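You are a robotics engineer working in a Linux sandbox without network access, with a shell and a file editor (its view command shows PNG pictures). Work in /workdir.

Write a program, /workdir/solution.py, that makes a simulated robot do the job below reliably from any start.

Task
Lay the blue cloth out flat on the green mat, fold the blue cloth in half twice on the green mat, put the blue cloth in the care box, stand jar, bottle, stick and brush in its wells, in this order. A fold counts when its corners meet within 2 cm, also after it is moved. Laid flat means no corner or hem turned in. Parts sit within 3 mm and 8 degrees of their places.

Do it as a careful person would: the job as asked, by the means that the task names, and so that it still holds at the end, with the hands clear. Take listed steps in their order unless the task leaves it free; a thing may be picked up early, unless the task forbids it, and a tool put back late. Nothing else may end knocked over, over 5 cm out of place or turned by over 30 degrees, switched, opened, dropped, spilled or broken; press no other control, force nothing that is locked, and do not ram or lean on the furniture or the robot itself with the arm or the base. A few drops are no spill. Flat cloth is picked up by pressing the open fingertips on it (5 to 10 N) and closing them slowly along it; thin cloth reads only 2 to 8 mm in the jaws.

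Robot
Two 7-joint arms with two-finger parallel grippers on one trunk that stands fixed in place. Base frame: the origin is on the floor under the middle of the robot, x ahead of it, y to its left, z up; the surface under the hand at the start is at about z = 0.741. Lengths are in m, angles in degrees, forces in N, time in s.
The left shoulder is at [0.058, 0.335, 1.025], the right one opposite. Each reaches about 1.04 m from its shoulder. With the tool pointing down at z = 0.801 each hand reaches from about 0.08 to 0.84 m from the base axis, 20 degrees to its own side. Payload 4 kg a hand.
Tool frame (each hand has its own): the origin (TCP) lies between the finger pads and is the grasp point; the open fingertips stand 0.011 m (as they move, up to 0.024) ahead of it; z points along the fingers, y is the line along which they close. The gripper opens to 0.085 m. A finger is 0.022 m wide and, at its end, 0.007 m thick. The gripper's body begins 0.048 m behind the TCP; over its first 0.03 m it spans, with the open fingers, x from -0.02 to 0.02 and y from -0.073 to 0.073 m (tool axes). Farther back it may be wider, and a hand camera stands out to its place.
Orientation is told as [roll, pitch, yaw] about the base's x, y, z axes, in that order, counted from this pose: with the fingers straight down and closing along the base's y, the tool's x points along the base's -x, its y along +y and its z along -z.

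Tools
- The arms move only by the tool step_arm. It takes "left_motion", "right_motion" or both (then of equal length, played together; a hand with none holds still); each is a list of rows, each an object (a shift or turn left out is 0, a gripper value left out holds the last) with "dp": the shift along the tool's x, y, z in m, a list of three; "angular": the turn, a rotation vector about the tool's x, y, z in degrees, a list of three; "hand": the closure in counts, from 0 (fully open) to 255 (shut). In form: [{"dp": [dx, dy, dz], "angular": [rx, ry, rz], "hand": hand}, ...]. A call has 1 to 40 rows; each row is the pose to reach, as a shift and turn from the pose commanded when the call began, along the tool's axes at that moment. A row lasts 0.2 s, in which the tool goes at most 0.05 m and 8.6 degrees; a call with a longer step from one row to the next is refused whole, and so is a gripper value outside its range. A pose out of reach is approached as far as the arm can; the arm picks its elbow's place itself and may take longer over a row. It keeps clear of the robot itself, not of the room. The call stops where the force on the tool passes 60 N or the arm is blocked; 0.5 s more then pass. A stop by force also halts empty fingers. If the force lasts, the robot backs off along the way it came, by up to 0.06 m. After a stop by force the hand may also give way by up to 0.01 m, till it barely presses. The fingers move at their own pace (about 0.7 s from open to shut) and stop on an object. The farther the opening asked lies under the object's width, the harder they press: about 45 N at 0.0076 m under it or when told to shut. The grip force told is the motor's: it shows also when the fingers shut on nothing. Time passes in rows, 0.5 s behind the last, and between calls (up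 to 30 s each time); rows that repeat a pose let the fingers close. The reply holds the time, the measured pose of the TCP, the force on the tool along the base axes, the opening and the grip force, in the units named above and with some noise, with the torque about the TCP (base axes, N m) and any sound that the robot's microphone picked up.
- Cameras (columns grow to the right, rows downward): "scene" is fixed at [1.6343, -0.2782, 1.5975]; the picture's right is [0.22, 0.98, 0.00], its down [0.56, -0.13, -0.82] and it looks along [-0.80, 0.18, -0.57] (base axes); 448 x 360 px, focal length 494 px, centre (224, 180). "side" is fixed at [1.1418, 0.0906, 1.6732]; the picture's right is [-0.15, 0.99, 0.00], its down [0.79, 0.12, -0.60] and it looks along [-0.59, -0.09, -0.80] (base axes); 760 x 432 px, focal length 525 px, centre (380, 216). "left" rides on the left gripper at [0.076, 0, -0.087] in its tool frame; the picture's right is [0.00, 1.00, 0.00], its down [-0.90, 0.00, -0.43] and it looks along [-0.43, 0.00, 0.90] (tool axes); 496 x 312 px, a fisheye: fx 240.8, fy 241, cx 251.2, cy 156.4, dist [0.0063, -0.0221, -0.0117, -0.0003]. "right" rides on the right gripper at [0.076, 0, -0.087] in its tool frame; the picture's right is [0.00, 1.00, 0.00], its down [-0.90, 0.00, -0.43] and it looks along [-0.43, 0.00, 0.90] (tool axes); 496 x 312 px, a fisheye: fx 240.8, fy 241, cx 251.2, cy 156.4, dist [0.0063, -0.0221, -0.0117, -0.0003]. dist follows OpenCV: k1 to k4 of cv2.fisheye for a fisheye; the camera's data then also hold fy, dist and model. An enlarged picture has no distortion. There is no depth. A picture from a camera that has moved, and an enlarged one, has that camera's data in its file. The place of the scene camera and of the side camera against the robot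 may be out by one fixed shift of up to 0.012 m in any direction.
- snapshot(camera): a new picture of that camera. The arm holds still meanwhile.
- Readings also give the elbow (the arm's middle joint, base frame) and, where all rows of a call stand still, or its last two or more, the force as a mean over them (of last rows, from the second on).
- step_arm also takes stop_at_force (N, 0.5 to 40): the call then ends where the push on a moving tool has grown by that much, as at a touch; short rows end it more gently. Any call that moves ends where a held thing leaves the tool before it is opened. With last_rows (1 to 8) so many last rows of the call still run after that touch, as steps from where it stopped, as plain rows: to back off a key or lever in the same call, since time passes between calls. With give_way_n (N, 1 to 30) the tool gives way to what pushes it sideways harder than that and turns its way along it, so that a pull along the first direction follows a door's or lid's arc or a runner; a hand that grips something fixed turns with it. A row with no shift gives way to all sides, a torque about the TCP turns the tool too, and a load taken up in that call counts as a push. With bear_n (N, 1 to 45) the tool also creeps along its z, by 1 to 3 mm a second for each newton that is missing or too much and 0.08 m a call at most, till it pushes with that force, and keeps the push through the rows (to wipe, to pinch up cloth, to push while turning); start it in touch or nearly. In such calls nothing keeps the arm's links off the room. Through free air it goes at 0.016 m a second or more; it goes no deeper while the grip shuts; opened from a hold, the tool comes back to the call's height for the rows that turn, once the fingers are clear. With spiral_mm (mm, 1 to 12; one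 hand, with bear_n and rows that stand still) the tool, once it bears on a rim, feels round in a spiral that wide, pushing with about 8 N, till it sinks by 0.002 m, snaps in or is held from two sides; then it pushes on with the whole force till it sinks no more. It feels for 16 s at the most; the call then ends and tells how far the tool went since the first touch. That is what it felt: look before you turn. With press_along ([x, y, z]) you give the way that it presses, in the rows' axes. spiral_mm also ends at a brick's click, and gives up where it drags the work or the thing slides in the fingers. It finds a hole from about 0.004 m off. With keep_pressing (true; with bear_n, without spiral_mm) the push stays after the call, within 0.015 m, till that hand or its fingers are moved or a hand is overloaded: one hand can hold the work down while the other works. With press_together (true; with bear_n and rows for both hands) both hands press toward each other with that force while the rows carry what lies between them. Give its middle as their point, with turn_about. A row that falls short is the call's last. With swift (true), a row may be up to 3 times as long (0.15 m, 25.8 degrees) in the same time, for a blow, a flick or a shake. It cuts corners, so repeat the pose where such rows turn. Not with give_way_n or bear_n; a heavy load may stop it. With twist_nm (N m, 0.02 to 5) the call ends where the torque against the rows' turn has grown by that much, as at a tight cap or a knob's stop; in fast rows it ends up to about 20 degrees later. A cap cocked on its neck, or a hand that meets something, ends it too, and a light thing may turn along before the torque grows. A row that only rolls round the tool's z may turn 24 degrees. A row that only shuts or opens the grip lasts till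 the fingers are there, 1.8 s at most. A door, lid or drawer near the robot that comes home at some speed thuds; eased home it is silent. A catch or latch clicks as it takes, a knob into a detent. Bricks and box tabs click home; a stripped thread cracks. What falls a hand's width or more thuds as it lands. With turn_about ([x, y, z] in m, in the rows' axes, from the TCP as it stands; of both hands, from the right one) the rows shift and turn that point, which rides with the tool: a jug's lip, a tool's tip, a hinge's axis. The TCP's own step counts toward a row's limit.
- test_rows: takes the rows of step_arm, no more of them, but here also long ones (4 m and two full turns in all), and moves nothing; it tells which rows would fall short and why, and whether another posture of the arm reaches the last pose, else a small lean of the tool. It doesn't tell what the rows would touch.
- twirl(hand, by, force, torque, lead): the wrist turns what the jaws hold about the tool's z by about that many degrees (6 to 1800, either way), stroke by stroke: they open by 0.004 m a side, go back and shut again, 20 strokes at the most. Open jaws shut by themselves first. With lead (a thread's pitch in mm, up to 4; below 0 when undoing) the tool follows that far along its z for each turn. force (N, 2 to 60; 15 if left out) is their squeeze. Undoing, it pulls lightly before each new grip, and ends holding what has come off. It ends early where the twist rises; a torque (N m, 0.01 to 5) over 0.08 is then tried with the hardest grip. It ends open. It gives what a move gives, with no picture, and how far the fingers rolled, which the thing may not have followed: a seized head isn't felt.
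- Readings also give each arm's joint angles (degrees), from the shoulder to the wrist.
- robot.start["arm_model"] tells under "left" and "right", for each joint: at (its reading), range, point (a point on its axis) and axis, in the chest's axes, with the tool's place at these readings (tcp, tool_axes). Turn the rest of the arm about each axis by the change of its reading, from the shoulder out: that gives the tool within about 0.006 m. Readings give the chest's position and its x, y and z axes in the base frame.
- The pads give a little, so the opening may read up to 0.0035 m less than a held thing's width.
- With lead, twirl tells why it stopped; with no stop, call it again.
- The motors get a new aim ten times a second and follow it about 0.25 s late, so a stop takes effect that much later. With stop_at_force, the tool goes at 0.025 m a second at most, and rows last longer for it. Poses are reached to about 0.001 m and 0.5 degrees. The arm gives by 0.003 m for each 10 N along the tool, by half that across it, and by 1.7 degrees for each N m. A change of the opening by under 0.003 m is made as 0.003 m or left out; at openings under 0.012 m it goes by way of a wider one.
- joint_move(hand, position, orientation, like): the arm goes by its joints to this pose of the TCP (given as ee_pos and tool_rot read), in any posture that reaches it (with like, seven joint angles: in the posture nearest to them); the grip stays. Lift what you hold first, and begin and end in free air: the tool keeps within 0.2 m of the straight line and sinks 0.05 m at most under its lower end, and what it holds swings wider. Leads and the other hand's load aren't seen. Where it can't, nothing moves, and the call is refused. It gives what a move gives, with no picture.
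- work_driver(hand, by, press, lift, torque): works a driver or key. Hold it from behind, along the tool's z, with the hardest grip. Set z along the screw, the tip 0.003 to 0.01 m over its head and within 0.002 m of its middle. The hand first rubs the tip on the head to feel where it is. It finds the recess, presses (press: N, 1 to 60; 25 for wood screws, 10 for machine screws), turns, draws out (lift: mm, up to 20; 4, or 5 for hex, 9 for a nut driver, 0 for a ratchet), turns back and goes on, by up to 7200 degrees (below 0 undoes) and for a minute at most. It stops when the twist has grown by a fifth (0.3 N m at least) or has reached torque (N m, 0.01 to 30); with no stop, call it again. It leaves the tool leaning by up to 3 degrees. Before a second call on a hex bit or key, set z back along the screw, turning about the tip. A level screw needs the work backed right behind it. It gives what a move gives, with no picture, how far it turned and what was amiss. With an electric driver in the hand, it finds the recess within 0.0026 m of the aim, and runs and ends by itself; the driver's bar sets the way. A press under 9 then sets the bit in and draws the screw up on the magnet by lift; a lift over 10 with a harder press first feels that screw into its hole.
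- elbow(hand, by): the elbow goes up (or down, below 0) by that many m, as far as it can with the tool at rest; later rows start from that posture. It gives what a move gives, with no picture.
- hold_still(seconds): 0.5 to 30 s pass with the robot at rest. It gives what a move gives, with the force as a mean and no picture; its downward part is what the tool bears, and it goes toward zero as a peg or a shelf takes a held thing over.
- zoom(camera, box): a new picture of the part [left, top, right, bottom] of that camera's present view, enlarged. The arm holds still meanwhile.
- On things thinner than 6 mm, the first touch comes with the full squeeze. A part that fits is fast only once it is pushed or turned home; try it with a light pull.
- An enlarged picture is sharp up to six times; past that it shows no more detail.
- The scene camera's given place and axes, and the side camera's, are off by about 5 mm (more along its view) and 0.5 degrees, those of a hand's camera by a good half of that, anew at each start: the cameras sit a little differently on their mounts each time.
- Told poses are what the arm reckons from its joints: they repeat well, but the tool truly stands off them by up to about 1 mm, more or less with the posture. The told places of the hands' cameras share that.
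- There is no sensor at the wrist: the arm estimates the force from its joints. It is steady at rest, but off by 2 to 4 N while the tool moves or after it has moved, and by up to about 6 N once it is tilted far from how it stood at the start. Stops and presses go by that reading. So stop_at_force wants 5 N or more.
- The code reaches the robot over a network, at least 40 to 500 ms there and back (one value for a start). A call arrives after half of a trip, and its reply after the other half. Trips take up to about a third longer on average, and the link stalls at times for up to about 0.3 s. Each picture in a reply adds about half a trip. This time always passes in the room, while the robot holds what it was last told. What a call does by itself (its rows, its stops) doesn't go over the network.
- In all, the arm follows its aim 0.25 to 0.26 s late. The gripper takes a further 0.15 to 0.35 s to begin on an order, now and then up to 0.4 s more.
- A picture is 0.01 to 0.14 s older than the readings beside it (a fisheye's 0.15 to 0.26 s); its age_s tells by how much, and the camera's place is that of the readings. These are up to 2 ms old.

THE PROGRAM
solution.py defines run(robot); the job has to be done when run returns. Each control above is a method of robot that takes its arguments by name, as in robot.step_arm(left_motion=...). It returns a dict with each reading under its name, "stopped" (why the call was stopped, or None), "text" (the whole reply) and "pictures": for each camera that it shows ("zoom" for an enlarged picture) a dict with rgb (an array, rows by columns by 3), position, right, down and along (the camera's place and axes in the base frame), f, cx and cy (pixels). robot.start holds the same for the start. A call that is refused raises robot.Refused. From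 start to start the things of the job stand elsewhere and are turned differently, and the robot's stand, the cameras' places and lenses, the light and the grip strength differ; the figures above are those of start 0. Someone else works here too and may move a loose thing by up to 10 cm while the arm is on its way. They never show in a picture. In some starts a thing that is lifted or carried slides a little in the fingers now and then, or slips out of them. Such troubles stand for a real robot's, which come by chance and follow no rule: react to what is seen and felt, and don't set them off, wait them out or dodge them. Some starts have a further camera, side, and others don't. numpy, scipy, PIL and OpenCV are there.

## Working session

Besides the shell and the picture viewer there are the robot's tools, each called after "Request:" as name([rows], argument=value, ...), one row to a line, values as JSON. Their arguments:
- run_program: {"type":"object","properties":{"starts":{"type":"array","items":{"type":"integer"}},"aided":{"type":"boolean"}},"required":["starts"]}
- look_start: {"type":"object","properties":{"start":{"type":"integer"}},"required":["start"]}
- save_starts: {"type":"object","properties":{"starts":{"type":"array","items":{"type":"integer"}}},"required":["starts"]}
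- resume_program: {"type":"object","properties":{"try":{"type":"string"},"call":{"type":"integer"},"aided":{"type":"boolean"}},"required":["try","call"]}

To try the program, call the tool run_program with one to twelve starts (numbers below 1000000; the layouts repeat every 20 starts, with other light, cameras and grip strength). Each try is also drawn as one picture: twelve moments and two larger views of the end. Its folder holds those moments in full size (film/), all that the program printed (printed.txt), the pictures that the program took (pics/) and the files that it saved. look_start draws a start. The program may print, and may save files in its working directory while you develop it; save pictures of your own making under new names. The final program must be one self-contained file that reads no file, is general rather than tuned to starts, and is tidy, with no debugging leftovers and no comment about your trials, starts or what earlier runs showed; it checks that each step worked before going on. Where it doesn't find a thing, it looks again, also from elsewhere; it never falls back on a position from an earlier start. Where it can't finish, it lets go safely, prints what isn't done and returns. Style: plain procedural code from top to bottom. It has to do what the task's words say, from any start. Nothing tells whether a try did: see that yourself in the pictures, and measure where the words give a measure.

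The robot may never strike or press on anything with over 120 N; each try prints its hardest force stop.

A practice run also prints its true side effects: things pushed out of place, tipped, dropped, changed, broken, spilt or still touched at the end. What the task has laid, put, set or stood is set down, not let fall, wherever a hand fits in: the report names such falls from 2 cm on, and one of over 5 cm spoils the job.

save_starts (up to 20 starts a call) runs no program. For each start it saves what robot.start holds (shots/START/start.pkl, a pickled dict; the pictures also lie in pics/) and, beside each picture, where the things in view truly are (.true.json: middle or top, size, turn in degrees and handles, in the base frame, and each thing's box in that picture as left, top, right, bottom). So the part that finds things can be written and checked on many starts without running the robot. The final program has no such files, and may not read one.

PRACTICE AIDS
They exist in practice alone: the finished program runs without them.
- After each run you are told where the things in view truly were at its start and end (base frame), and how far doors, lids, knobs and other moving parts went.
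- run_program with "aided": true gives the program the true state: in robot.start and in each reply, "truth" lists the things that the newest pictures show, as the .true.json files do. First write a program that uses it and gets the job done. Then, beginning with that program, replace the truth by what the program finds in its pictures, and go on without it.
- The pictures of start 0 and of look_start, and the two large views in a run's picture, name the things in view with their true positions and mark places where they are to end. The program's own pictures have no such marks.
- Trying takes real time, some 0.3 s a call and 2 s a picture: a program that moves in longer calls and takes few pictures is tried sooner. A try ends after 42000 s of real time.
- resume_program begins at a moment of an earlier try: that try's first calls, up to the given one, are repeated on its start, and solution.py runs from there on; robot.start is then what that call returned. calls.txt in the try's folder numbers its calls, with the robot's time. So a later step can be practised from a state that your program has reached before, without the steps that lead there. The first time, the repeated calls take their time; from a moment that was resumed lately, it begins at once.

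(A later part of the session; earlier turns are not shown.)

View /workdir/tmp/t.png

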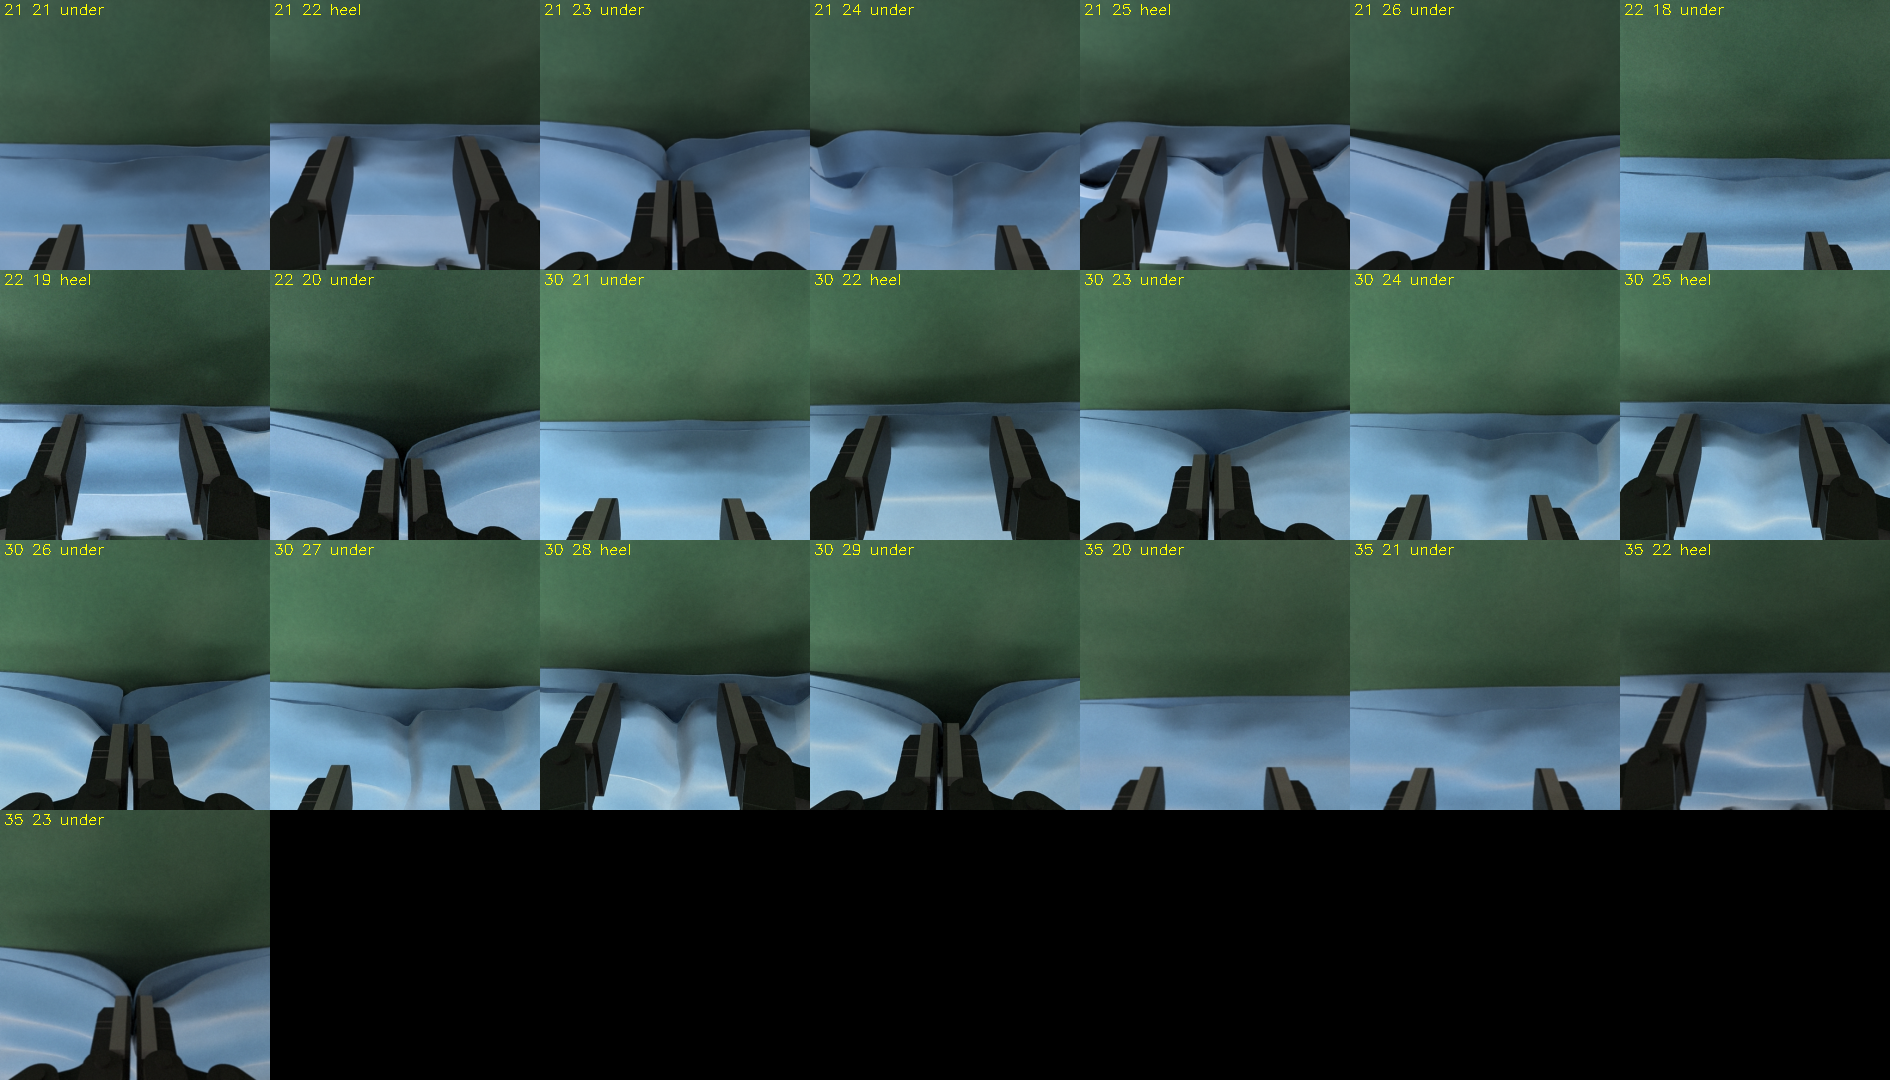

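```bash
cd /workdir; wc -l src/*.py; cat src/a_base.py src/b_survey.py
```

```text
  382 src/a_base.py
   93 src/b_survey.py
  133 src/c_outline.py
  188 src/d_handle.py
  132 src/e_spread.py
  163 src/f_fold.py
  162 src/g_discs.py
   81 src/h_box.py
  249 src/i_things.py
   33 src/j_run.py
 1616 total
"""Spread a cloth on the mat, fold it twice, put it in the care box and stand four things in the box's wells.

A pose is [x, y, z, heading, lean x, lean y]: the place of the shut fingertips, the direction in which the
hand's camera stands out, and the way the fingers point off the vertical, in degrees.
"""
import cv2
import numpy as np
from scipy import ndimage
from scipy.optimize import least_squares
from scipy.spatial.transform import Rotation

LEFT, RIGHT = 'left', 'right'
HANDS = (LEFT, RIGHT)
SIGN = {LEFT: 1, RIGHT: -1}
DOWN = np.diag([-1.0, 1.0, -1.0])
FULL = 0.085                                # widest opening
TIP = 0.024                                 # shut fingertips ahead of the TCP
WRIST = 0.334                               # wrist behind the fingertips
NEAREST, FARTHEST = 0.31, 0.712             # wrist from the shoulder
UPPER_ARM, FOREARM = 0.42, 0.314
EASY = [0, 25, 0, 85, 0, 80, 0]             # joint angles far from all their ends
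CAMERA = np.array([0.076, 0.0, -0.087])     # hand camera in the tool frame
SIGHT = np.array([-0.233, 0.0, 0.972])      # middle of the part of its view that the fingers leave free
BULK = np.array([[0, 0, 0.005, 0.03], [0, 0.04, -0.05, 0.035], [0, -0.04, -0.05, 0.035], [*CAMERA, 0.035],
                 [0, 0, -0.12, 0.05], [0, 0, -0.2, 0.06], [0, 0, -0.31, 0.09]])     # balls that hold a hand

state = {}


class Trouble(Exception):
    """The job cannot go on."""


# ---------------------------------------------------------------- geometry

def unit(degrees):
    return np.array([np.cos(np.radians(degrees)), np.sin(np.radians(degrees))])


def angle(v):
    return np.degrees(np.arctan2(v[1], v[0]))


def wrap(degrees):
    return (degrees + 180) % 360 - 180


def norm(v):
    return np.linalg.norm(v, axis=-1)


def along(v):
    return v / max(norm(v), 1e-9)


def square_to(v):
    """The vector turned left by a right angle."""
    return np.array([-v[1], v[0]])


def above(xy, height=0.0):
    return np.array([xy[0], xy[1], state['table'] + height])


def shifted(q, *delta):
    return q + np.r_[delta, np.zeros(6 - len(delta))]


def tilt(lean):
    return Rotation.from_rotvec([lean[1], -lean[0], 0], degrees=True).as_matrix()


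def frame(q):
    return tilt(q[4:]) @ Rotation.from_euler('z', q[3] + 180, degrees=True).as_matrix() @ DOWN


def backed(q, distance):
    return shifted(q, *(-distance * frame(q)[:, 2]))


def other_than(hand):
    return LEFT if hand == RIGHT else RIGHT


def shoulder(hand):
    return state['chest'] + [0.058, 0.335 * SIGN[hand], 0]


def bearing(hand, p):
    return angle(np.asarray(p)[:2] - shoulder(hand)[:2])


def stretch(hand, q):
    return norm(backed(q, WRIST)[:3] - shoulder(hand))


def make_pose(hand, tip, heading, lean=(0, 0)):
    """The pose, with its heading counted the way the wrist can turn."""
    out = bearing(hand, tip)
    return np.array([*tip, out + wrap(heading - out), *lean], float)


def reaching(hand, tip, heading, lean=(0, 0)):
    """The pose, leaning toward or away from the shoulder as far as the arm's reach asks."""
    q = make_pose(hand, tip, heading, lean)
    out = unit(bearing(hand, tip))
    for _ in range(70):
        if within_reach(hand, q):
            break
        q[4:] += out if stretch(hand, q) >= FARTHEST else -out
    return q


def raised(hand, q, height):
    return np.r_[q[:2], q[2] + height, q[3], reaching(hand, q[:3] + [0, 0, height], q[3], q[4:])[4:]]


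def within_reach(hand, q):
    """Whether the arm reaches the pose with its elbow well ahead of the shoulder."""
    wrist = backed(q, WRIST)[:3] - shoulder(hand)
    far = norm(wrist)
    return NEAREST < far < FARTHEST and np.radians(10) < np.arccos(wrist[2] / far) - np.arccos(
        (UPPER_ARM ** 2 + far ** 2 - FOREARM ** 2) / (2 * UPPER_ARM * far))


def apart(poses):
    """Whether both hands can be at these poses at once."""
    if any(q is None for q in poses.values()):
        return False
    left, right = (backed(poses[hand], TIP)[:3] + BULK[:, :3] @ frame(poses[hand]).T for hand in HANDS)
    room = norm(left[:, None] - right) - BULK[:, 3] - BULK[:, 3:]
    return room.min() > 0.02 and abs(wrap(angle(left[0] - right[0]) - 90)) < 108


# ---------------------------------------------------------------- motion

def call(name, **arguments):
    reply = getattr(state['robot'], name)(**arguments)
    if 'left_ee_pos' in reply:
        state['now'] = reply
    return reply


def reading(hand, name):
    return state['now'][f'{hand}_{name}']


def tool(hand):
    axes = Rotation.from_euler('xyz', reading(hand, 'tool_rot'), degrees=True).as_matrix() @ DOWN
    return np.array(reading(hand, 'ee_pos'), float), axes


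def pose(hand):
    tcp, axes = tool(hand)
    z = axes[:, 2]
    lean = along(z[:2]) * np.degrees(np.arctan2(norm(z[:2]), -z[2]))
    rough = bearing(hand, tcp) - SIGN[hand] * (8 + reading(hand, 'joint angles')[6])
    heading = rough + wrap(angle(tilt(lean).T @ axes[:, 0]) - rough)
    return np.array([*(tcp + TIP * z), heading, *lean])


def counts(width):
    return int(np.clip(round(255 * (1 - width / FULL)), 0, 255))


def tips_ahead(width):
    """How far the fingertips stand ahead of the TCP at this opening."""
    return np.interp(width, [0, 0.03, 0.05, 0.07, FULL], [TIP, 0.0232, 0.0208, 0.0163, 0.011])


def step(paths, widths=None, **options):
    """One call of step_arm; paths and widths give each hand's poses and openings row by row."""
    for hand, path in paths.items():
        tcp, axes = tool(hand)
        rows = []
        for i, q in enumerate(path):
            turn = Rotation.from_matrix(axes.T @ frame(q)).as_rotvec(degrees=True)
            rows.append({'dp': (axes.T @ (backed(q, TIP)[:3] - tcp)).tolist(), 'angular': turn.tolist()})
            if widths and hand in widths:
                rows[-1]['hand'] = counts(widths[hand][i])
        options[hand + '_motion'] = rows
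    return call('step_arm', **options)


def move(ways, speed=0.22, spin=40, grip=None, settle=0, **options):
    """Take the hands through their lists of poses together; tells whether they got to the end."""
    ways = {hand: np.vstack([pose(hand), *way]) for hand, way in ways.items()}
    legs = [np.diff(way, axis=0) for way in ways.values()]
    times = np.max([np.maximum(norm(leg[:, :3]) / speed, norm(leg[:, 3:]) / spin) for leg in legs], axis=0)
    marks = np.r_[0, np.cumsum(np.maximum(times, 1e-3))]
    count = int(np.ceil(marks[-1] / 0.2)) + 1
    pace = np.ones(count)
    pace[[0, -1]] = 0.5
    clock = np.r_[np.cumsum(pace) / pace.sum(), np.ones(settle)] * marks[-1]
    paths = {hand: np.array([np.interp(clock, marks, column) for column in way.T]).T for hand, way in ways.items()}
    if speed > 0.22 or spin > 40:
        options['swift'] = True
    for done in range(0, len(clock), 40):
        part = {hand: path[done:done + 40] for hand, path in paths.items()}
        reply = step(part, {hand: [width] * 40 for hand, width in (grip or {}).items()}, **options)
        peek(reply)
        if reply['stopped'] and 'left the tool' in reply['stopped']:
            gaps = sum(norm((path - pose(hand)) * [1, 1, 1, 0.004, 0.004, 0.004]) for hand, path in part.items())
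            rest = {hand: path[min(done + np.argmin(gaps) + 1, len(path) - 1):] for hand, path in paths.items()}
            return move(rest, speed, spin, grip, **options)
        if reply['stopped'] or any('out of reach' in key for key in reply):
            return False
    return True


def go(hand, *way, grip=None, **options):
    return move({hand: way}, grip=None if grip is None else {hand: grip}, **options)


def swivel(hand):
    """How far the elbow has swung outward from its highest place."""
    line = along(backed(pose(hand), WRIST)[:3] - shoulder(hand))
    side, elbow = along(np.cross([0, 0, 1], line)), reading(hand, 'elbow') - shoulder(hand)
    return SIGN[hand] * angle([elbow @ np.cross(line, side), elbow @ side])


def raise_elbows(hands):
    """Turning a hand swings its elbow; keep both clear of each other, and the right one of the wall."""
    for hand in 2 * list(hands):
        if not -40 < swivel(hand) < (16 if hand == RIGHT else 40):
            call('elbow', hand=hand, by=0.3)


def unwind(hand):
    """Bring an arm that is stuck to its rest pose by way of its joints."""
    lift([hand], 0.08)
    tcp = backed(rest_pose(hand), TIP)[:3]
    peek('say', 'unwind', hand, reading(hand, 'joint angles'))
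    try:
        call('joint_move', hand=hand, position=tcp.tolist(), orientation=[0, 0, 180], like=EASY)
    except state['robot'].Refused:
        go(hand, raised(hand, shifted(pose(hand), 0, 0.1 * SIGN[hand]), 0.05))


def travel(goals, grip=None, settle=0, height=0.16):
    """Brisk move of empty hands through free air, at least so high above the table on the way."""
    if RIGHT in goals and goals[RIGHT][1] < state['mat'][1] - 0.22 and goals[RIGHT][3] > pose(RIGHT)[3] + 35:
        travel({**goals, RIGHT: reaching(RIGHT, above(state['mat'] - 0.12, 0.18), goals[RIGHT][3])}, grip)
    for attempt in range(2):
        for hand in goals:
            if attempt or abs(reading(hand, 'joint angles')[0]) > 130:
                unwind(hand)
        raise_elbows(goals)
        ways = {}
        for hand, goal in goals.items():
            start = pose(hand)
            far = norm(goal[:2] - start[:2]) > 0.03 or abs(goal[3] - start[3]) > 15
            lifts = [max(0, state['table'] + height - q[2]) if far else 0 for q in (start, goal)]
            ways[hand] = [raised(hand, start, lifts[0]), raised(hand, goal, lifts[1]), goal]
        if move(ways, speed=0.33, spin=80, grip=grip, settle=settle):
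            return True
    return False


def lift(hands, height, speed=0.12, **options):
    return move({hand: [raised(hand, pose(hand), height)] for hand in hands}, speed=speed, **options)


def set_grip(hands, width):
    step({hand: [pose(hand)] for hand in hands}, {hand: [width] for hand in hands})


def rest_pose(hand):
    """Beside the work and above everything on the table."""
    if hand == LEFT:
        return reaching(LEFT, above([0.48, 0.42], 0.26), 0)
    return reaching(RIGHT, above([0.48, state['mat'][1] - 0.38], 0.26), np.clip(pose(RIGHT)[3], -90, 0))


def holding(hand):
    """Whether the fingers are shut on cloth."""
    return 0.0002 < reading(hand, 'grip_width') < 0.012


# ---------------------------------------------------------------- cameras

def project(pic, points):
    d = np.asarray(points, float) - pic['position']
    x, y, z = d @ pic['right'], d @ pic['down'], d @ pic['along']
    if pic.get('model') == 'fisheye':
        r = np.hypot(x, y) + 1e-12
        theta = np.arctan2(r, z)
        scale = np.where(theta < 1.2, theta * np.polyval([*pic['dist'][::-1], 1], theta ** 2), 1e3) / r
    else:
        scale = 1 / np.maximum(z, 1e-4)
    return np.stack([pic['cx'] + pic['f'] * x * scale, pic['cy'] + pic.get('fy', pic['f']) * y * scale], -1)


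def colours(pic, points):
    """The colours in which a two-dimensional array of points shows; black outside the picture."""
    uv = project(pic, points).astype(np.float32)
    return cv2.remap(pic['rgb'], uv[..., 0], uv[..., 1], cv2.INTER_LINEAR).astype(np.float32)


def grid(centre, half, pitch):
    """Square array of places round a centre; rows run along x and columns along y."""
    ticks = np.arange(-round(half / pitch), round(half / pitch) + 1) * pitch
    return np.stack(np.meshgrid(centre[0] + ticks, centre[1] + ticks, indexing='ij'), -1)


def plan(pic, places, height=0.0):
    """The picture as it falls on the level plane so high above the table."""
    return colours(pic, np.dstack([places, np.full(places.shape[:2], state['table'] + height)]))


def corrected(pic, error):
    """A hand camera's picture with the error of its mount (shift and turn, in tool axes) taken out."""
    axes = pic['axes']
    turn = Rotation.from_rotvec(axes @ error[3:]).as_matrix()
    return {**pic, 'position': pic['position'] + axes @ error[:3],
            **{name: turn @ pic[name] for name in ('right', 'down', 'along')}}


def without_fingers(pic, tcp, width):
    """The picture with the hand's own fingers blacked out."""
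    rgb, end = pic['rgb'].copy(), tips_ahead(width) + 0.001
    for side in (-1, 1):
        points = [[x * half, side * y, z] for x in (-1, 1) for half, y, z in (
            (0.012, width / 2 - 0.001, end), (0.012, width / 2 + 0.009, end), (0.015, width / 2 + 0.022, end - 0.04),
            (0.02, width / 4, -0.06), (0.02, 0.075, -0.06))]
        corners = project(pic, tcp + points @ pic['axes'].T)
        cv2.fillConvexPoly(rgb, cv2.convexHull(corners.astype(np.int32)), (0, 0, 0))
    return {**pic, 'rgb': rgb}


def hand_picture(hand, pic):
    tcp, axes = tool(hand)
    pic = {**pic, 'axes': axes, 'rgb': (pic['rgb'] * state['balance'][hand]).astype(np.float32)}
    return without_fingers(corrected(pic, state['mount'][hand]), tcp, reading(hand, 'grip_width'))


def snapshot(camera):
    pic = call('snapshot', camera=camera)['pictures'][camera]
    return hand_picture(camera, pic) if camera in HANDS else pic


def close_up(hand, target, radius):
    """Enlarged picture from a hand's camera of the ball round the target."""
    tcp, axes = tool(hand)
    lens = {**state['lens'][hand], 'position': tcp + axes @ CAMERA, 'right': axes @ [0, 1, 0],
            'down': axes @ [-0.902, 0, -0.431], 'along': axes @ [-0.431, 0, 0.902]}
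    rows, columns = lens['rgb'].shape[:2]
    half = min(lens['f'] * np.arctan(radius / norm(target - lens['position'])), rows / 2)
    u, v = np.clip(project(lens, target), half, [columns - half, rows - half])
    box = [int(u - half), int(v - half), int(u + half), int(v + half)]
    return hand_picture(hand, call('zoom', camera=hand, box=box)['pictures']['zoom'])


def look_pose(hand, target, distance, heading=None, slant=(0, 0)):
    """Pose from which the hand's camera looks down on the target, at no more slant than asked or needed."""
    out = bearing(hand, target)
    heading = out if heading is None else heading
    q = make_pose(hand, target, heading, 13.5 * unit(heading) + slant)
    for _ in range(50):
        q[:3] = target - frame(q) @ (CAMERA + SIGHT * distance - [0, 0, TIP])
        if within_reach(hand, q):
            break
        q[4:] += unit(out) if stretch(hand, q) >= FARTHEST else -unit(out)
    return q


def green(rgb):
    r, g, b = np.moveaxis(rgb + 1, -1, 0)
    return (g > 1.15 * r) & (g > 1.06 * b) & (g > 25)


def blue(rgb):
    r, g, b = np.moveaxis(cv2.GaussianBlur(rgb, (0, 0), 0.8) + 1, -1, 0)
    return (b > 1.25 * r) & (b > 1.03 * g) & (b > 45)


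def largest(mask):
    labels, count = ndimage.label(ndimage.binary_opening(mask, iterations=2))
    if count == 0:
        return labels > 0
    return ndimage.binary_fill_holes(labels == 1 + np.argmax(np.bincount(labels.ravel())[1:]))


# ---------------------------------------------------------------- the mat and the cameras' mounts

MAT_GREEN = np.array([86, 124, 99])         # the hand cameras' colours are scaled to show the mat so


def begin(robot):
    state.update(robot=robot, now=robot.start, table=0.741, chest=np.array(robot.start['chest position']),
                 lens={hand: robot.start['pictures'][hand] for hand in HANDS},
                 mount={hand: np.zeros(6) for hand in HANDS}, balance={hand: 1 for hand in HANDS},
                 mat=np.zeros(2), things={}, done=[])


def find_mat(pics):
    """Middle, turn and half side of the mat, from whatever the pictures show of it."""
    places = grid([0.6, 0], 0.7, 0.004)
    mask = largest(np.any([green(plan(pic, places)) for pic in pics], axis=0))
    if mask.sum() * 0.004 ** 2 < 0.08:
        return None
    middle, sides, turn = cv2.minAreaRect(places[mask].astype(np.float32))
    return np.array([*middle, (turn + 45) % 90 - 45, np.mean(sides) / 2])


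def mat_edges(pic, mat, margin):
    """Rays to the points where the picture shows the mat's green next to bare wood, and the side of each."""
    rays, sides = [], []
    offsets = np.linspace(-margin, margin, 49)
    for side in (-1, 0, 1):
        out = unit(mat[2] + 90 * side)
        line = mat[:2] + out * mat[3] + np.outer(np.linspace(-0.93, 0.93, 60) * mat[3], square_to(out))
        strips = plan(pic, line[:, None] + offsets[:, None] * out)
        inner, outer = strips[:, :8].mean(1), strips[:, -8:].mean(1)
        step_colour = inner - outer
        share = np.einsum('ijk,ik->ij', strips - outer[:, None], step_colour) / (norm(step_colour) ** 2 + 1)[:, None]
        good = green(inner) & (outer[:, 0] > 1.1 * outer[:, 1]) & (outer[:, 1] > outer[:, 2]) & (outer[:, 0] > 50)
        good &= np.abs(np.diff(ndimage.uniform_filter1d(share, 5, axis=1), axis=1)).sum(1) < 1.6
        edge = line + np.outer((np.clip(share, 0, 1).mean(1) * 2 - 1) * margin, out)
        rays += [above(p) - pic['position'] for p in edge[good]]
        sides += [side] * int(good.sum())
    return np.reshape(rays, (-1, 3)), np.array(sides, int)


def fit_mounts(views, mat):
    """Find the mat and the errors of the hand cameras' mounts that make all views of its edges agree."""
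    spread = np.r_[[0.003] * 3, [0.006] * 3]
    x = np.r_[mat, state['table'], np.zeros(12)]
    for margin in (0.02, 0.01):
        seen = []
        for hand, pic in views:
            error = x[5:11] if hand == LEFT else x[11:]
            rays, sides = mat_edges(corrected(pic, error), x[:4], margin)
            seen.append((hand, pic, Rotation.from_rotvec(-pic['axes'] @ error[3:]).apply(rays), sides))

        def misfit(x):
            parts = [(x[5:] / np.tile(spread, 2)), [(x[4] - state['table']) / 0.002]]
            for hand, pic, rays, sides in seen:
                error = x[5:11] if hand == LEFT else x[11:]
                eye = pic['position'] + pic['axes'] @ error[:3]
                rays = Rotation.from_rotvec(pic['axes'] @ error[3:]).apply(rays)
                points = eye[:2] + rays[:, :2] * ((x[4] - eye[2]) / rays[:, 2:])
                off = np.sum((points - x[:2]) * unit(x[2] + 90 * sides).T, 1) - x[3]
                parts.append(0.6 * np.arcsinh(off / (0.0004 + 0.002 * norm(rays))))
            return np.concatenate(parts)

        if sum(len(sides) for *_, sides in seen) < 150:
            return None
        x = least_squares(misfit, x, x_scale=np.r_[0.003, 0.003, 0.3, 0.003, 0.003, spread, spread]).x
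    return x


def survey_mat():
    """Find the mat, then look at it from three sides with each hand to learn how their cameras sit."""
    pics = list(state['now']['pictures'].values())
    mat = find_mat([state['now']['pictures']['scene']])
    if mat is None:
        travel({hand: rest_pose(hand) for hand in HANDS}, settle=1)
        mat = find_mat(pics + [snapshot(camera) for camera in ('scene', *HANDS)])
    if mat is None:
        raise Trouble('the mat was not found')
    state['mat'], views = mat[:2], []
    for heading, ahead, aside, height in ((-90, -0.06, 0.17, 0.28), (0, -0.17, 0.2, 0.13), (90, -0.04, 0.17, 0.3)):
        travel({hand: reaching(hand, above(mat[:2] + [ahead, aside * SIGN[hand]], height), heading * SIGN[hand])
                for hand in HANDS}, settle=2, height=0.13)
        views += [(hand, snapshot(hand)) for hand in HANDS]
    mat = find_mat([pic for _, pic in views])
    fit = None if mat is None else fit_mounts(views, mat)
    if fit is None:
        raise Trouble("the mat's edges were not seen")
    state.update({'mat': fit[:2], 'mat size': fit[3], 'table': fit[4], 'mount': {LEFT: fit[5:11], RIGHT: fit[11:]}})

    for hand in HANDS:
        seen = np.vstack([pic['rgb'][green(pic['rgb'])] for camera, pic in views if camera == hand])
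        state['balance'][hand] = MAT_GREEN / np.median(seen, axis=0)
```

```bash
cd /workdir; cat src/c_outline.py src/d_handle.py
```

```text
# ---------------------------------------------------------------- seeing the cloth

PITCH = 0.0015          # of the cloth's plan views
SPACING = 0.004         # of the points on its outline
HEM = 0.31              # rough length of a hem


def cloth_in(pic, centre, half=0.36):
    """The cloth's middle, area and outline (counterclockwise) in a picture, and whether all of it shows."""
    places = grid(centre, half, PITCH)
    view = plan(pic, places)
    mask = largest(blue(view))
    if mask.sum() * PITCH ** 2 < 0.004:
        return None
    border = max(cv2.findContours(mask.astype(np.uint8), cv2.RETR_EXTERNAL, cv2.CHAIN_APPROX_NONE)[0], key=len)[:, 0]
    line = ndimage.gaussian_filter1d(places[border[:, 1], border[:, 0]], 1.2, axis=0, mode='wrap')
    if np.sum(line[:, 0] * np.roll(line[:, 1], -1) - line[:, 1] * np.roll(line[:, 0], -1)) < 0:
        line = line[::-1]
    line = np.vstack([line, line[:1]])
    run = np.r_[0, np.cumsum(norm(np.diff(line, axis=0)))]
    marks = np.linspace(0, run[-1], int(run[-1] / SPACING), endpoint=False)
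    seen = ndimage.binary_erosion(view.sum(-1) > 0, iterations=4)
    return {'middle': places[mask].mean(0), 'area': mask.sum() * PITCH ** 2, 'whole': not (mask & ~seen).any(),
            'outline': np.stack([np.interp(marks, run, line[:, k]) for k in (0, 1)], 1), 'pic': pic,
            'depth': ndimage.distance_transform_edt(mask) * PITCH, 'origin': places[0, 0]}


def inside(cloth, points):
    """How far these points lie inside the cloth's outline."""
    cells = (np.asarray(points) - cloth['origin']) / PITCH
    return ndimage.map_coordinates(cloth['depth'], np.moveaxis(cells, -1, 0), order=1)


def turning(outline, reach):
    """The angle by which the outline turns left at each point, judged from so many points on either side."""
    return wrap(angle((np.roll(outline, -reach, 0) - outline).T) - angle((outline - np.roll(outline, reach, 0)).T))


def hems(cloth):
    """Stretches of the outline that may be a hem between two corners, the likeliest first."""
    outline = cloth['outline']
    count = len(outline)
    turn = turning(outline, 5)
    inward = unit(angle((np.roll(outline, -5, 0) - np.roll(outline, 5, 0)).T) + 90).T
    thin = inside(cloth, outline + 0.05 * inward) < 0.03
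    peaks = np.nonzero((turn > 35) & (turn == ndimage.maximum_filter1d(turn, 11, mode='wrap')))[0]
    notches = np.nonzero((turn < -15) & (turn == ndimage.minimum_filter1d(turn, 11, mode='wrap')))[0]
    corners = {i: min(turn[i], 85, 190 - turn[i]) / 85 for i in peaks}
    starts = {**{(i + 4) % count: 0.4 for i in notches}, **corners}
    ends = {**{(i - 4) % count: 0.4 for i in notches}, **corners}
    found = []
    for i, first in starts.items():
        for j, last in ends.items():
            between = np.arange(i, i + (j - i) % count + 1) % count
            length = len(between) * SPACING
            if 0.12 < length < 0.46 and norm(outline[i] - outline[j]) > 0.1:
                bends = turn[between[7:-7]]
                flaws = max(bends.max() - 30, 0) / 130 + max(-bends.min() - 12, 0) / 45 + 2 * thin[between[7:-7]].mean()
                misfit = max((HEM - 0.02 - length) / 0.12, (length - HEM - 0.02) / 0.05, 0)
                found.append((first + last - flaws - misfit + 3 * min(length - HEM, 0), outline[between]))
    return sorted(found, key=lambda hem: -hem[0])


def quadrangle(cloth):
    """Corners (counterclockwise) of the four straight lines that fit the outline."""
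    outline = cloth['outline']
    middle, sides, turn = cv2.minAreaRect(outline.astype(np.float32))
    lines = []
    for k in range(4):
        out = unit(turn + 90 * k)
        u, v = (outline - middle) @ square_to(out), (outline - middle) @ out
        part = np.abs(u) / sides[1 - k % 2] < 0.87 * v / sides[k % 2]
        weights = np.ones(part.sum())
        for _ in range(6):
            fit = np.polyfit(u[part], v[part], 1, w=weights)
            weights = 1 / np.hypot(v[part] - np.polyval(fit, u[part]), 0.002)
        normal = out - fit[0] * square_to(out)
        lines.append([*normal, fit[1] + normal @ middle])
    lines = np.array(lines)
    return np.array([np.linalg.solve(lines[[k - 1, k], :2], lines[[k - 1, k], 2]) for k in range(4)])


def missing(cloth):
    """How far the cloth stays from each corner of its quadrangle."""
    return norm(quadrangle(cloth)[:, None] - cloth['outline']).min(1)


def threads(cloth):
    """Lines across the cloth along its weave: how much shorter each is than on a flat square, and its two ends."""
    corners, share = quadrangle(cloth), np.linspace(0, 1, 7)[:, None, None]
    ends = np.vstack([corners[[0, 3]] * (1 - share) + corners[[1, 2]] * share,
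                      corners[[0, 1]] * (1 - share) + corners[[3, 2]] * share])
    ends = cloth['outline'][np.argmin(norm(ends[:, :, None] - cloth['outline']), -1)]
    lengths = norm(ends[:, 0] - ends[:, 1])
    return np.clip(np.percentile(lengths, 80), HEM, 1.05 * HEM) - lengths, ends


def lies_flat(cloth, tolerance):
    """Whether the cloth lies on the mat as a full square, with no corner or hem turned in."""
    return (cloth['area'] > 0.98 * HEM ** 2 and threads(cloth)[0].max() < tolerance and missing(cloth).max() < 0.011
            and np.abs(cloth['outline'] - state['mat']).max() < state['mat size'])


def damage(cloth, hem):
    """How far the corners at this hem's ends are out of true, once the cloth lies nearly open."""
    if cloth['area'] < 0.8 * HEM ** 2:
        return 0
    corners = quadrangle(cloth)
    faults = missing(cloth) + 0.001 * np.abs(turning(corners, 1) - 90)
    return sum(faults[np.argmin(norm(corners - end))] for end in hem[[0, -1]])


def look_at_cloth(hand=None, radius=0.25):
    """Look down on the cloth, from wherever it takes to see all of it. With a hand given, the other stays put."""
    best = None
    for attempt in range(4):
        centre = state['cloth']
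        eye = hand or (LEFT if centre[1] > 0.08 else RIGHT)
        view = look_pose(eye, above(centre), min(radius * 1.9 + 0.03 * attempt, 0.52))
        goals = {eye: view} if hand else {**{other: rest_pose(other) for other in HANDS}, eye: view}
        travel(goals, grip={other: FULL for other in goals}, settle=1)
        cloth = cloth_in(close_up(eye, above(centre), radius * (1 + 0.15 * attempt)), centre)
        if cloth and cloth['whole'] and norm(cloth['outline'] - centre).max() < 1.25 * radius * (1 + 0.15 * attempt):
            state['cloth'] = cloth['middle']
            return cloth
        best = cloth or best
        cloth = cloth_in(snapshot(eye), centre, 0.6) or cloth_in(snapshot('scene'), state['mat'], 0.6)
        if cloth:
            state['cloth'] = cloth['middle']
    if best is None:
        raise Trouble('the cloth was not found')
    return best

# ---------------------------------------------------------------- handling the cloth

PAD = 0.011             # half the width of a finger
PINCH = 0.04            # opening from which flat cloth is gathered


def touch_pose(hand, place, heading, width=PINCH, lean=0):
    """Pose with both open fingertips on the table round the place; None where no lean along the heading reaches it.

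    A lean that is asked for points the fingers away from the shoulder.
    """
    outward = 1 if abs(wrap(heading - bearing(hand, place))) < 90 else -1
    for extra in sorted(range(-25, 46), key=abs):
        slope = outward * (lean + extra)
        q = make_pose(hand, above(place, PAD * abs(np.sin(np.radians(slope)))), heading, slope * unit(heading))
        q = backed(q, tips_ahead(width) - TIP)
        if within_reach(hand, q):
            return q
    return None


def corner_pose(hand, cloth, corner, heading=None):
    """Pose nearest to a corner in which both fingertips come down on the cloth."""
    heading = bearing(hand, corner) if heading is None else heading
    rough = touch_pose(hand, corner, heading)
    heel = 0 if rough is None else np.clip(rough[4:] @ unit(heading) / 8, -1, 1) * 0.004
    pads = [(s * 0.007 - heel) * unit(heading) + t * (PINCH / 2 + 0.012) * unit(heading + 90)
            for s in (-1, 1) for t in (-1, 1)]
    places = grid(corner, 0.09, 0.002).reshape(-1, 2)
    shortfall = np.maximum(0.006 - inside(cloth, places[:, None] + pads).min(1), 0)
    return touch_pose(hand, places[np.argmin(norm(places - corner) + 30 * shortfall)], heading)


def well_inside(cloth, place, depth):
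    """The nearest place that lies so far inside the cloth's outline."""
    places = grid(place, 0.06, 0.002).reshape(-1, 2)
    return places[np.argmin(norm(places - place) + 30 * np.maximum(depth - inside(cloth, places), 0))]


def bear(paths, widths, force, **options):
    """Follow the paths while pressing on the table."""
    if len(paths) == 1:
        options['press_along'] = (-tool(next(iter(paths)))[1][2]).tolist()
    reply = step(paths, widths, bear_n=force, **options)
    peek(reply)


def press(hands, force=8, **options):
    bear({hand: [pose(hand)] * 3 for hand in hands}, None, force, **options)


def slide(hand, goal, force):
    """Slide the pressing fingertips over the table to the goal."""
    start = pose(hand)
    count = int(max(norm(goal[:2] - start[:2]) / 0.018, norm(goal[3:] - start[3:]) / 6)) + 2
    bear({hand: np.linspace(start, np.r_[goal[:2], start[2], goal[3:]], count)[-40:]}, None, force)


def land(poses, width):
    """Bring the fingertips down at this opening and press them on the cloth; tells whether they got there."""
    if any(q is None for q in poses.values()):
        return False
    grip, hovers = {hand: width for hand in poses}, {hand: raised(hand, q, 0.045) for hand, q in poses.items()}
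    nearer = min(poses, key=lambda hand: poses[hand][0])
    if np.ptp([q[0] for q in poses.values()]) > max(0.1, 1.5 * np.ptp([q[1] for q in poses.values()])):
        other = other_than(nearer)
        aside = reaching(other, above(poses[other][:2] + [0, 0.25 * SIGN[other]], 0.2), poses[other][3])
        travel({nearer: hovers[nearer], other: aside}, grip=grip)
    if not travel(hovers, grip=grip):
        return False
    raise_elbows(poses)
    close = {hand: [backed(q, 0.006) if len(poses) > 1 else shifted(q, 0, 0, 0.006)] for hand, q in poses.items()}
    if not move(close, speed=0.1, grip=grip):
        return False
    press(poses)
    return True


def knead(widths, shifts, force=8):
    """Work the pressing fingers through these openings while each hand slides through its list of shifts."""
    jog = 0.0008 * (np.arange(len(widths)) % 2)         # rows that only work the grip would be slow
    paths = {hand: [shifted(shifted(pose(hand), *shift), tiny) for shift, tiny in zip(way, jog)]
             for hand, way in shifts.items()}
    bear(paths, {hand: widths for hand in shifts}, force)


def gather(hands, width=PINCH, sweep=(0, 0)):
    """Close the pressing fingers slowly, so that the cloth rises between them."""
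    widths = np.r_[np.linspace(width, 0.013, int(width / 0.0075))[1:], 0, 0, 0]
    way = np.outer(1 - np.r_[width, widths[:-1]] / width, sweep)
    knead(widths, {hand: way for hand in hands})
    if max(reading(hand, 'grip_width') for hand in hands) > 0.012:
        knead([0.013, 0, 0], {hand: np.zeros((3, 2)) for hand in hands})


def held(hands):
    return all(holding(hand) for hand in hands)


def pinch(poses, width=PINCH):
    """Pinch up the uppermost layer at these poses; tells whether every hand has it."""
    if not land(poses, width):
        return False
    gather(poses, width)
    lift(poses, 0.02)
    peek('say', 'pinch', *[(hand[0], reading(hand, 'grip_width'), reading(hand, 'grip_force')) for hand in poses])
    return held(poses)


def nip(hand, edge, inward, depth, heading):
    """Pin the cloth so far inside its edge with one finger and sweep all layers up against it with the other."""
    width = depth + 0.01
    if not land({hand: touch_pose(hand, edge + (depth - width / 2) * inward, heading, width)}, width):
        return False
    gather([hand], width, (width / 2 - 0.003) * inward)
    return True


def let_go():
    """Set down whatever a hand holds of the cloth, and lift both hands clear."""
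    full = [hand for hand in HANDS if reading(hand, 'grip_width') < 0.012]
    low = [hand for hand in HANDS if hand in full or pose(hand)[2] < state['table'] + 0.06]
    laden = [hand for hand in full if holding(hand)]
    if len(laden) == 1 and pose(laden[0])[2] > state['table'] + 0.1:
        hand, other = laden[0], other_than(laden[0])
        travel({other: rest_pose(other)}, grip={other: FULL})
        go(hand, *[reaching(hand, above(state['mat'] + [0, SIGN[hand] * aside], height), pose(hand)[3])
                   for aside, height in ((-0.1, 0.3), (0.12, 0.05))], speed=0.15)
        low = full = laden
    if full:
        move({hand: [reaching(hand, above(pose(hand), 0.012), pose(hand)[3], pose(hand)[4:])] for hand in full},
             speed=0.12)
        set_grip(full, 0.03)
    if low:
        lift(low, 0.07)


def grasp(keep_lean=False):
    """How the hands stand on the line from the right to the left one: middle, direction and each hand's seat."""
    tips = np.array([pose(hand)[:2] for hand in HANDS])
    line = 90 + wrap(angle(tips[0] - tips[1]) - 90)
    seats = {hand: [(tip - tips.mean(0)) @ unit(line), pose(hand)[3] - line, keep_lean * pose(hand)[4:] @ unit(line)]
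             for hand, tip in zip(HANDS, tips)}
    return {'middle': tips.mean(0), 'line': line, 'seats': seats}


def carry(hold, *stations, speed=0.13, settle=0):
    """Move the holding hands as one through stations of middle, height and lean; tells whether they still hold."""
    ways = {hand: [reaching(hand, above(middle + offset * unit(hold['line']), height), hold['line'] + heading,
                            own * unit(hold['line']) + lean) for middle, height, lean in stations]
            for hand, (offset, heading, own) in hold['seats'].items()}
    hold['middle'] = stations[-1][0]
    move(ways, speed=speed, spin=30, settle=settle)
    return held(ways)


def swing(hold, middle, height, line):
    """Carry the hanging cloth to a place, turning it on the way; tells whether the hands still hold."""
    count = int(abs(line - hold['line']) / 12) + 1
    rise = pose(next(iter(hold['seats'])))[2] - state['table']
    course = np.linspace([*hold['middle'], rise, hold['line']], [*middle, height, line], count + 1)[1:]
    ways = {hand: [reaching(hand, above(at[:2] + offset * unit(at[3]), at[2]), at[3] + heading, own * unit(at[3]))
                   for at in course] for hand, (offset, heading, own) in hold['seats'].items()}
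    hold.update(middle=np.array(middle), line=line)
    move(ways, speed=0.14, spin=30, settle=2)
    return held(ways)


def tauten(hold, span):
    """Draw the hands apart till the cloth between them is just taut, to this span at the most."""
    line = unit(hold['line'])
    slack = span - (pose(LEFT) - pose(RIGHT))[:2] @ line
    if slack > 0.003:
        taut = not go(LEFT, shifted(pose(LEFT), *(slack * line)), speed=0.05, stop_at_force=5)
        half = (pose(LEFT) - pose(RIGHT))[:2] @ line / 2 - 0.004 * taut
        hold['middle'] = (pose(LEFT) + pose(RIGHT))[:2] / 2
        for hand in HANDS:
            hold['seats'][hand][0] = SIGN[hand] * half
    peek('say', 'taut', slack, 2 * hold['seats'][LEFT][0], reading(LEFT, 'contact_force'), reading(LEFT, 'grip_width'), reading(RIGHT, 'grip_width'))
    return held(HANDS)


def lay(hold, foot, way, length, end, lean=0, drag=0.008):
    """Let the hanging cloth's lower edge touch at the foot, lay the rest down along the way and drag it on a little."""
    profile = [(0.1 * length + 0.6 * drag, length - 0.018, 0), (0.6 * length + 0.7 * drag, 0.55 * length, 0.5),
               (length + 0.7 * drag - 0.025, max(end, 0.035), 1), (length + drag, end, 1)]
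    return carry(hold, *[(foot + way * s, z, -way * lean * share) for s, z, share in profile], speed=0.11)
```

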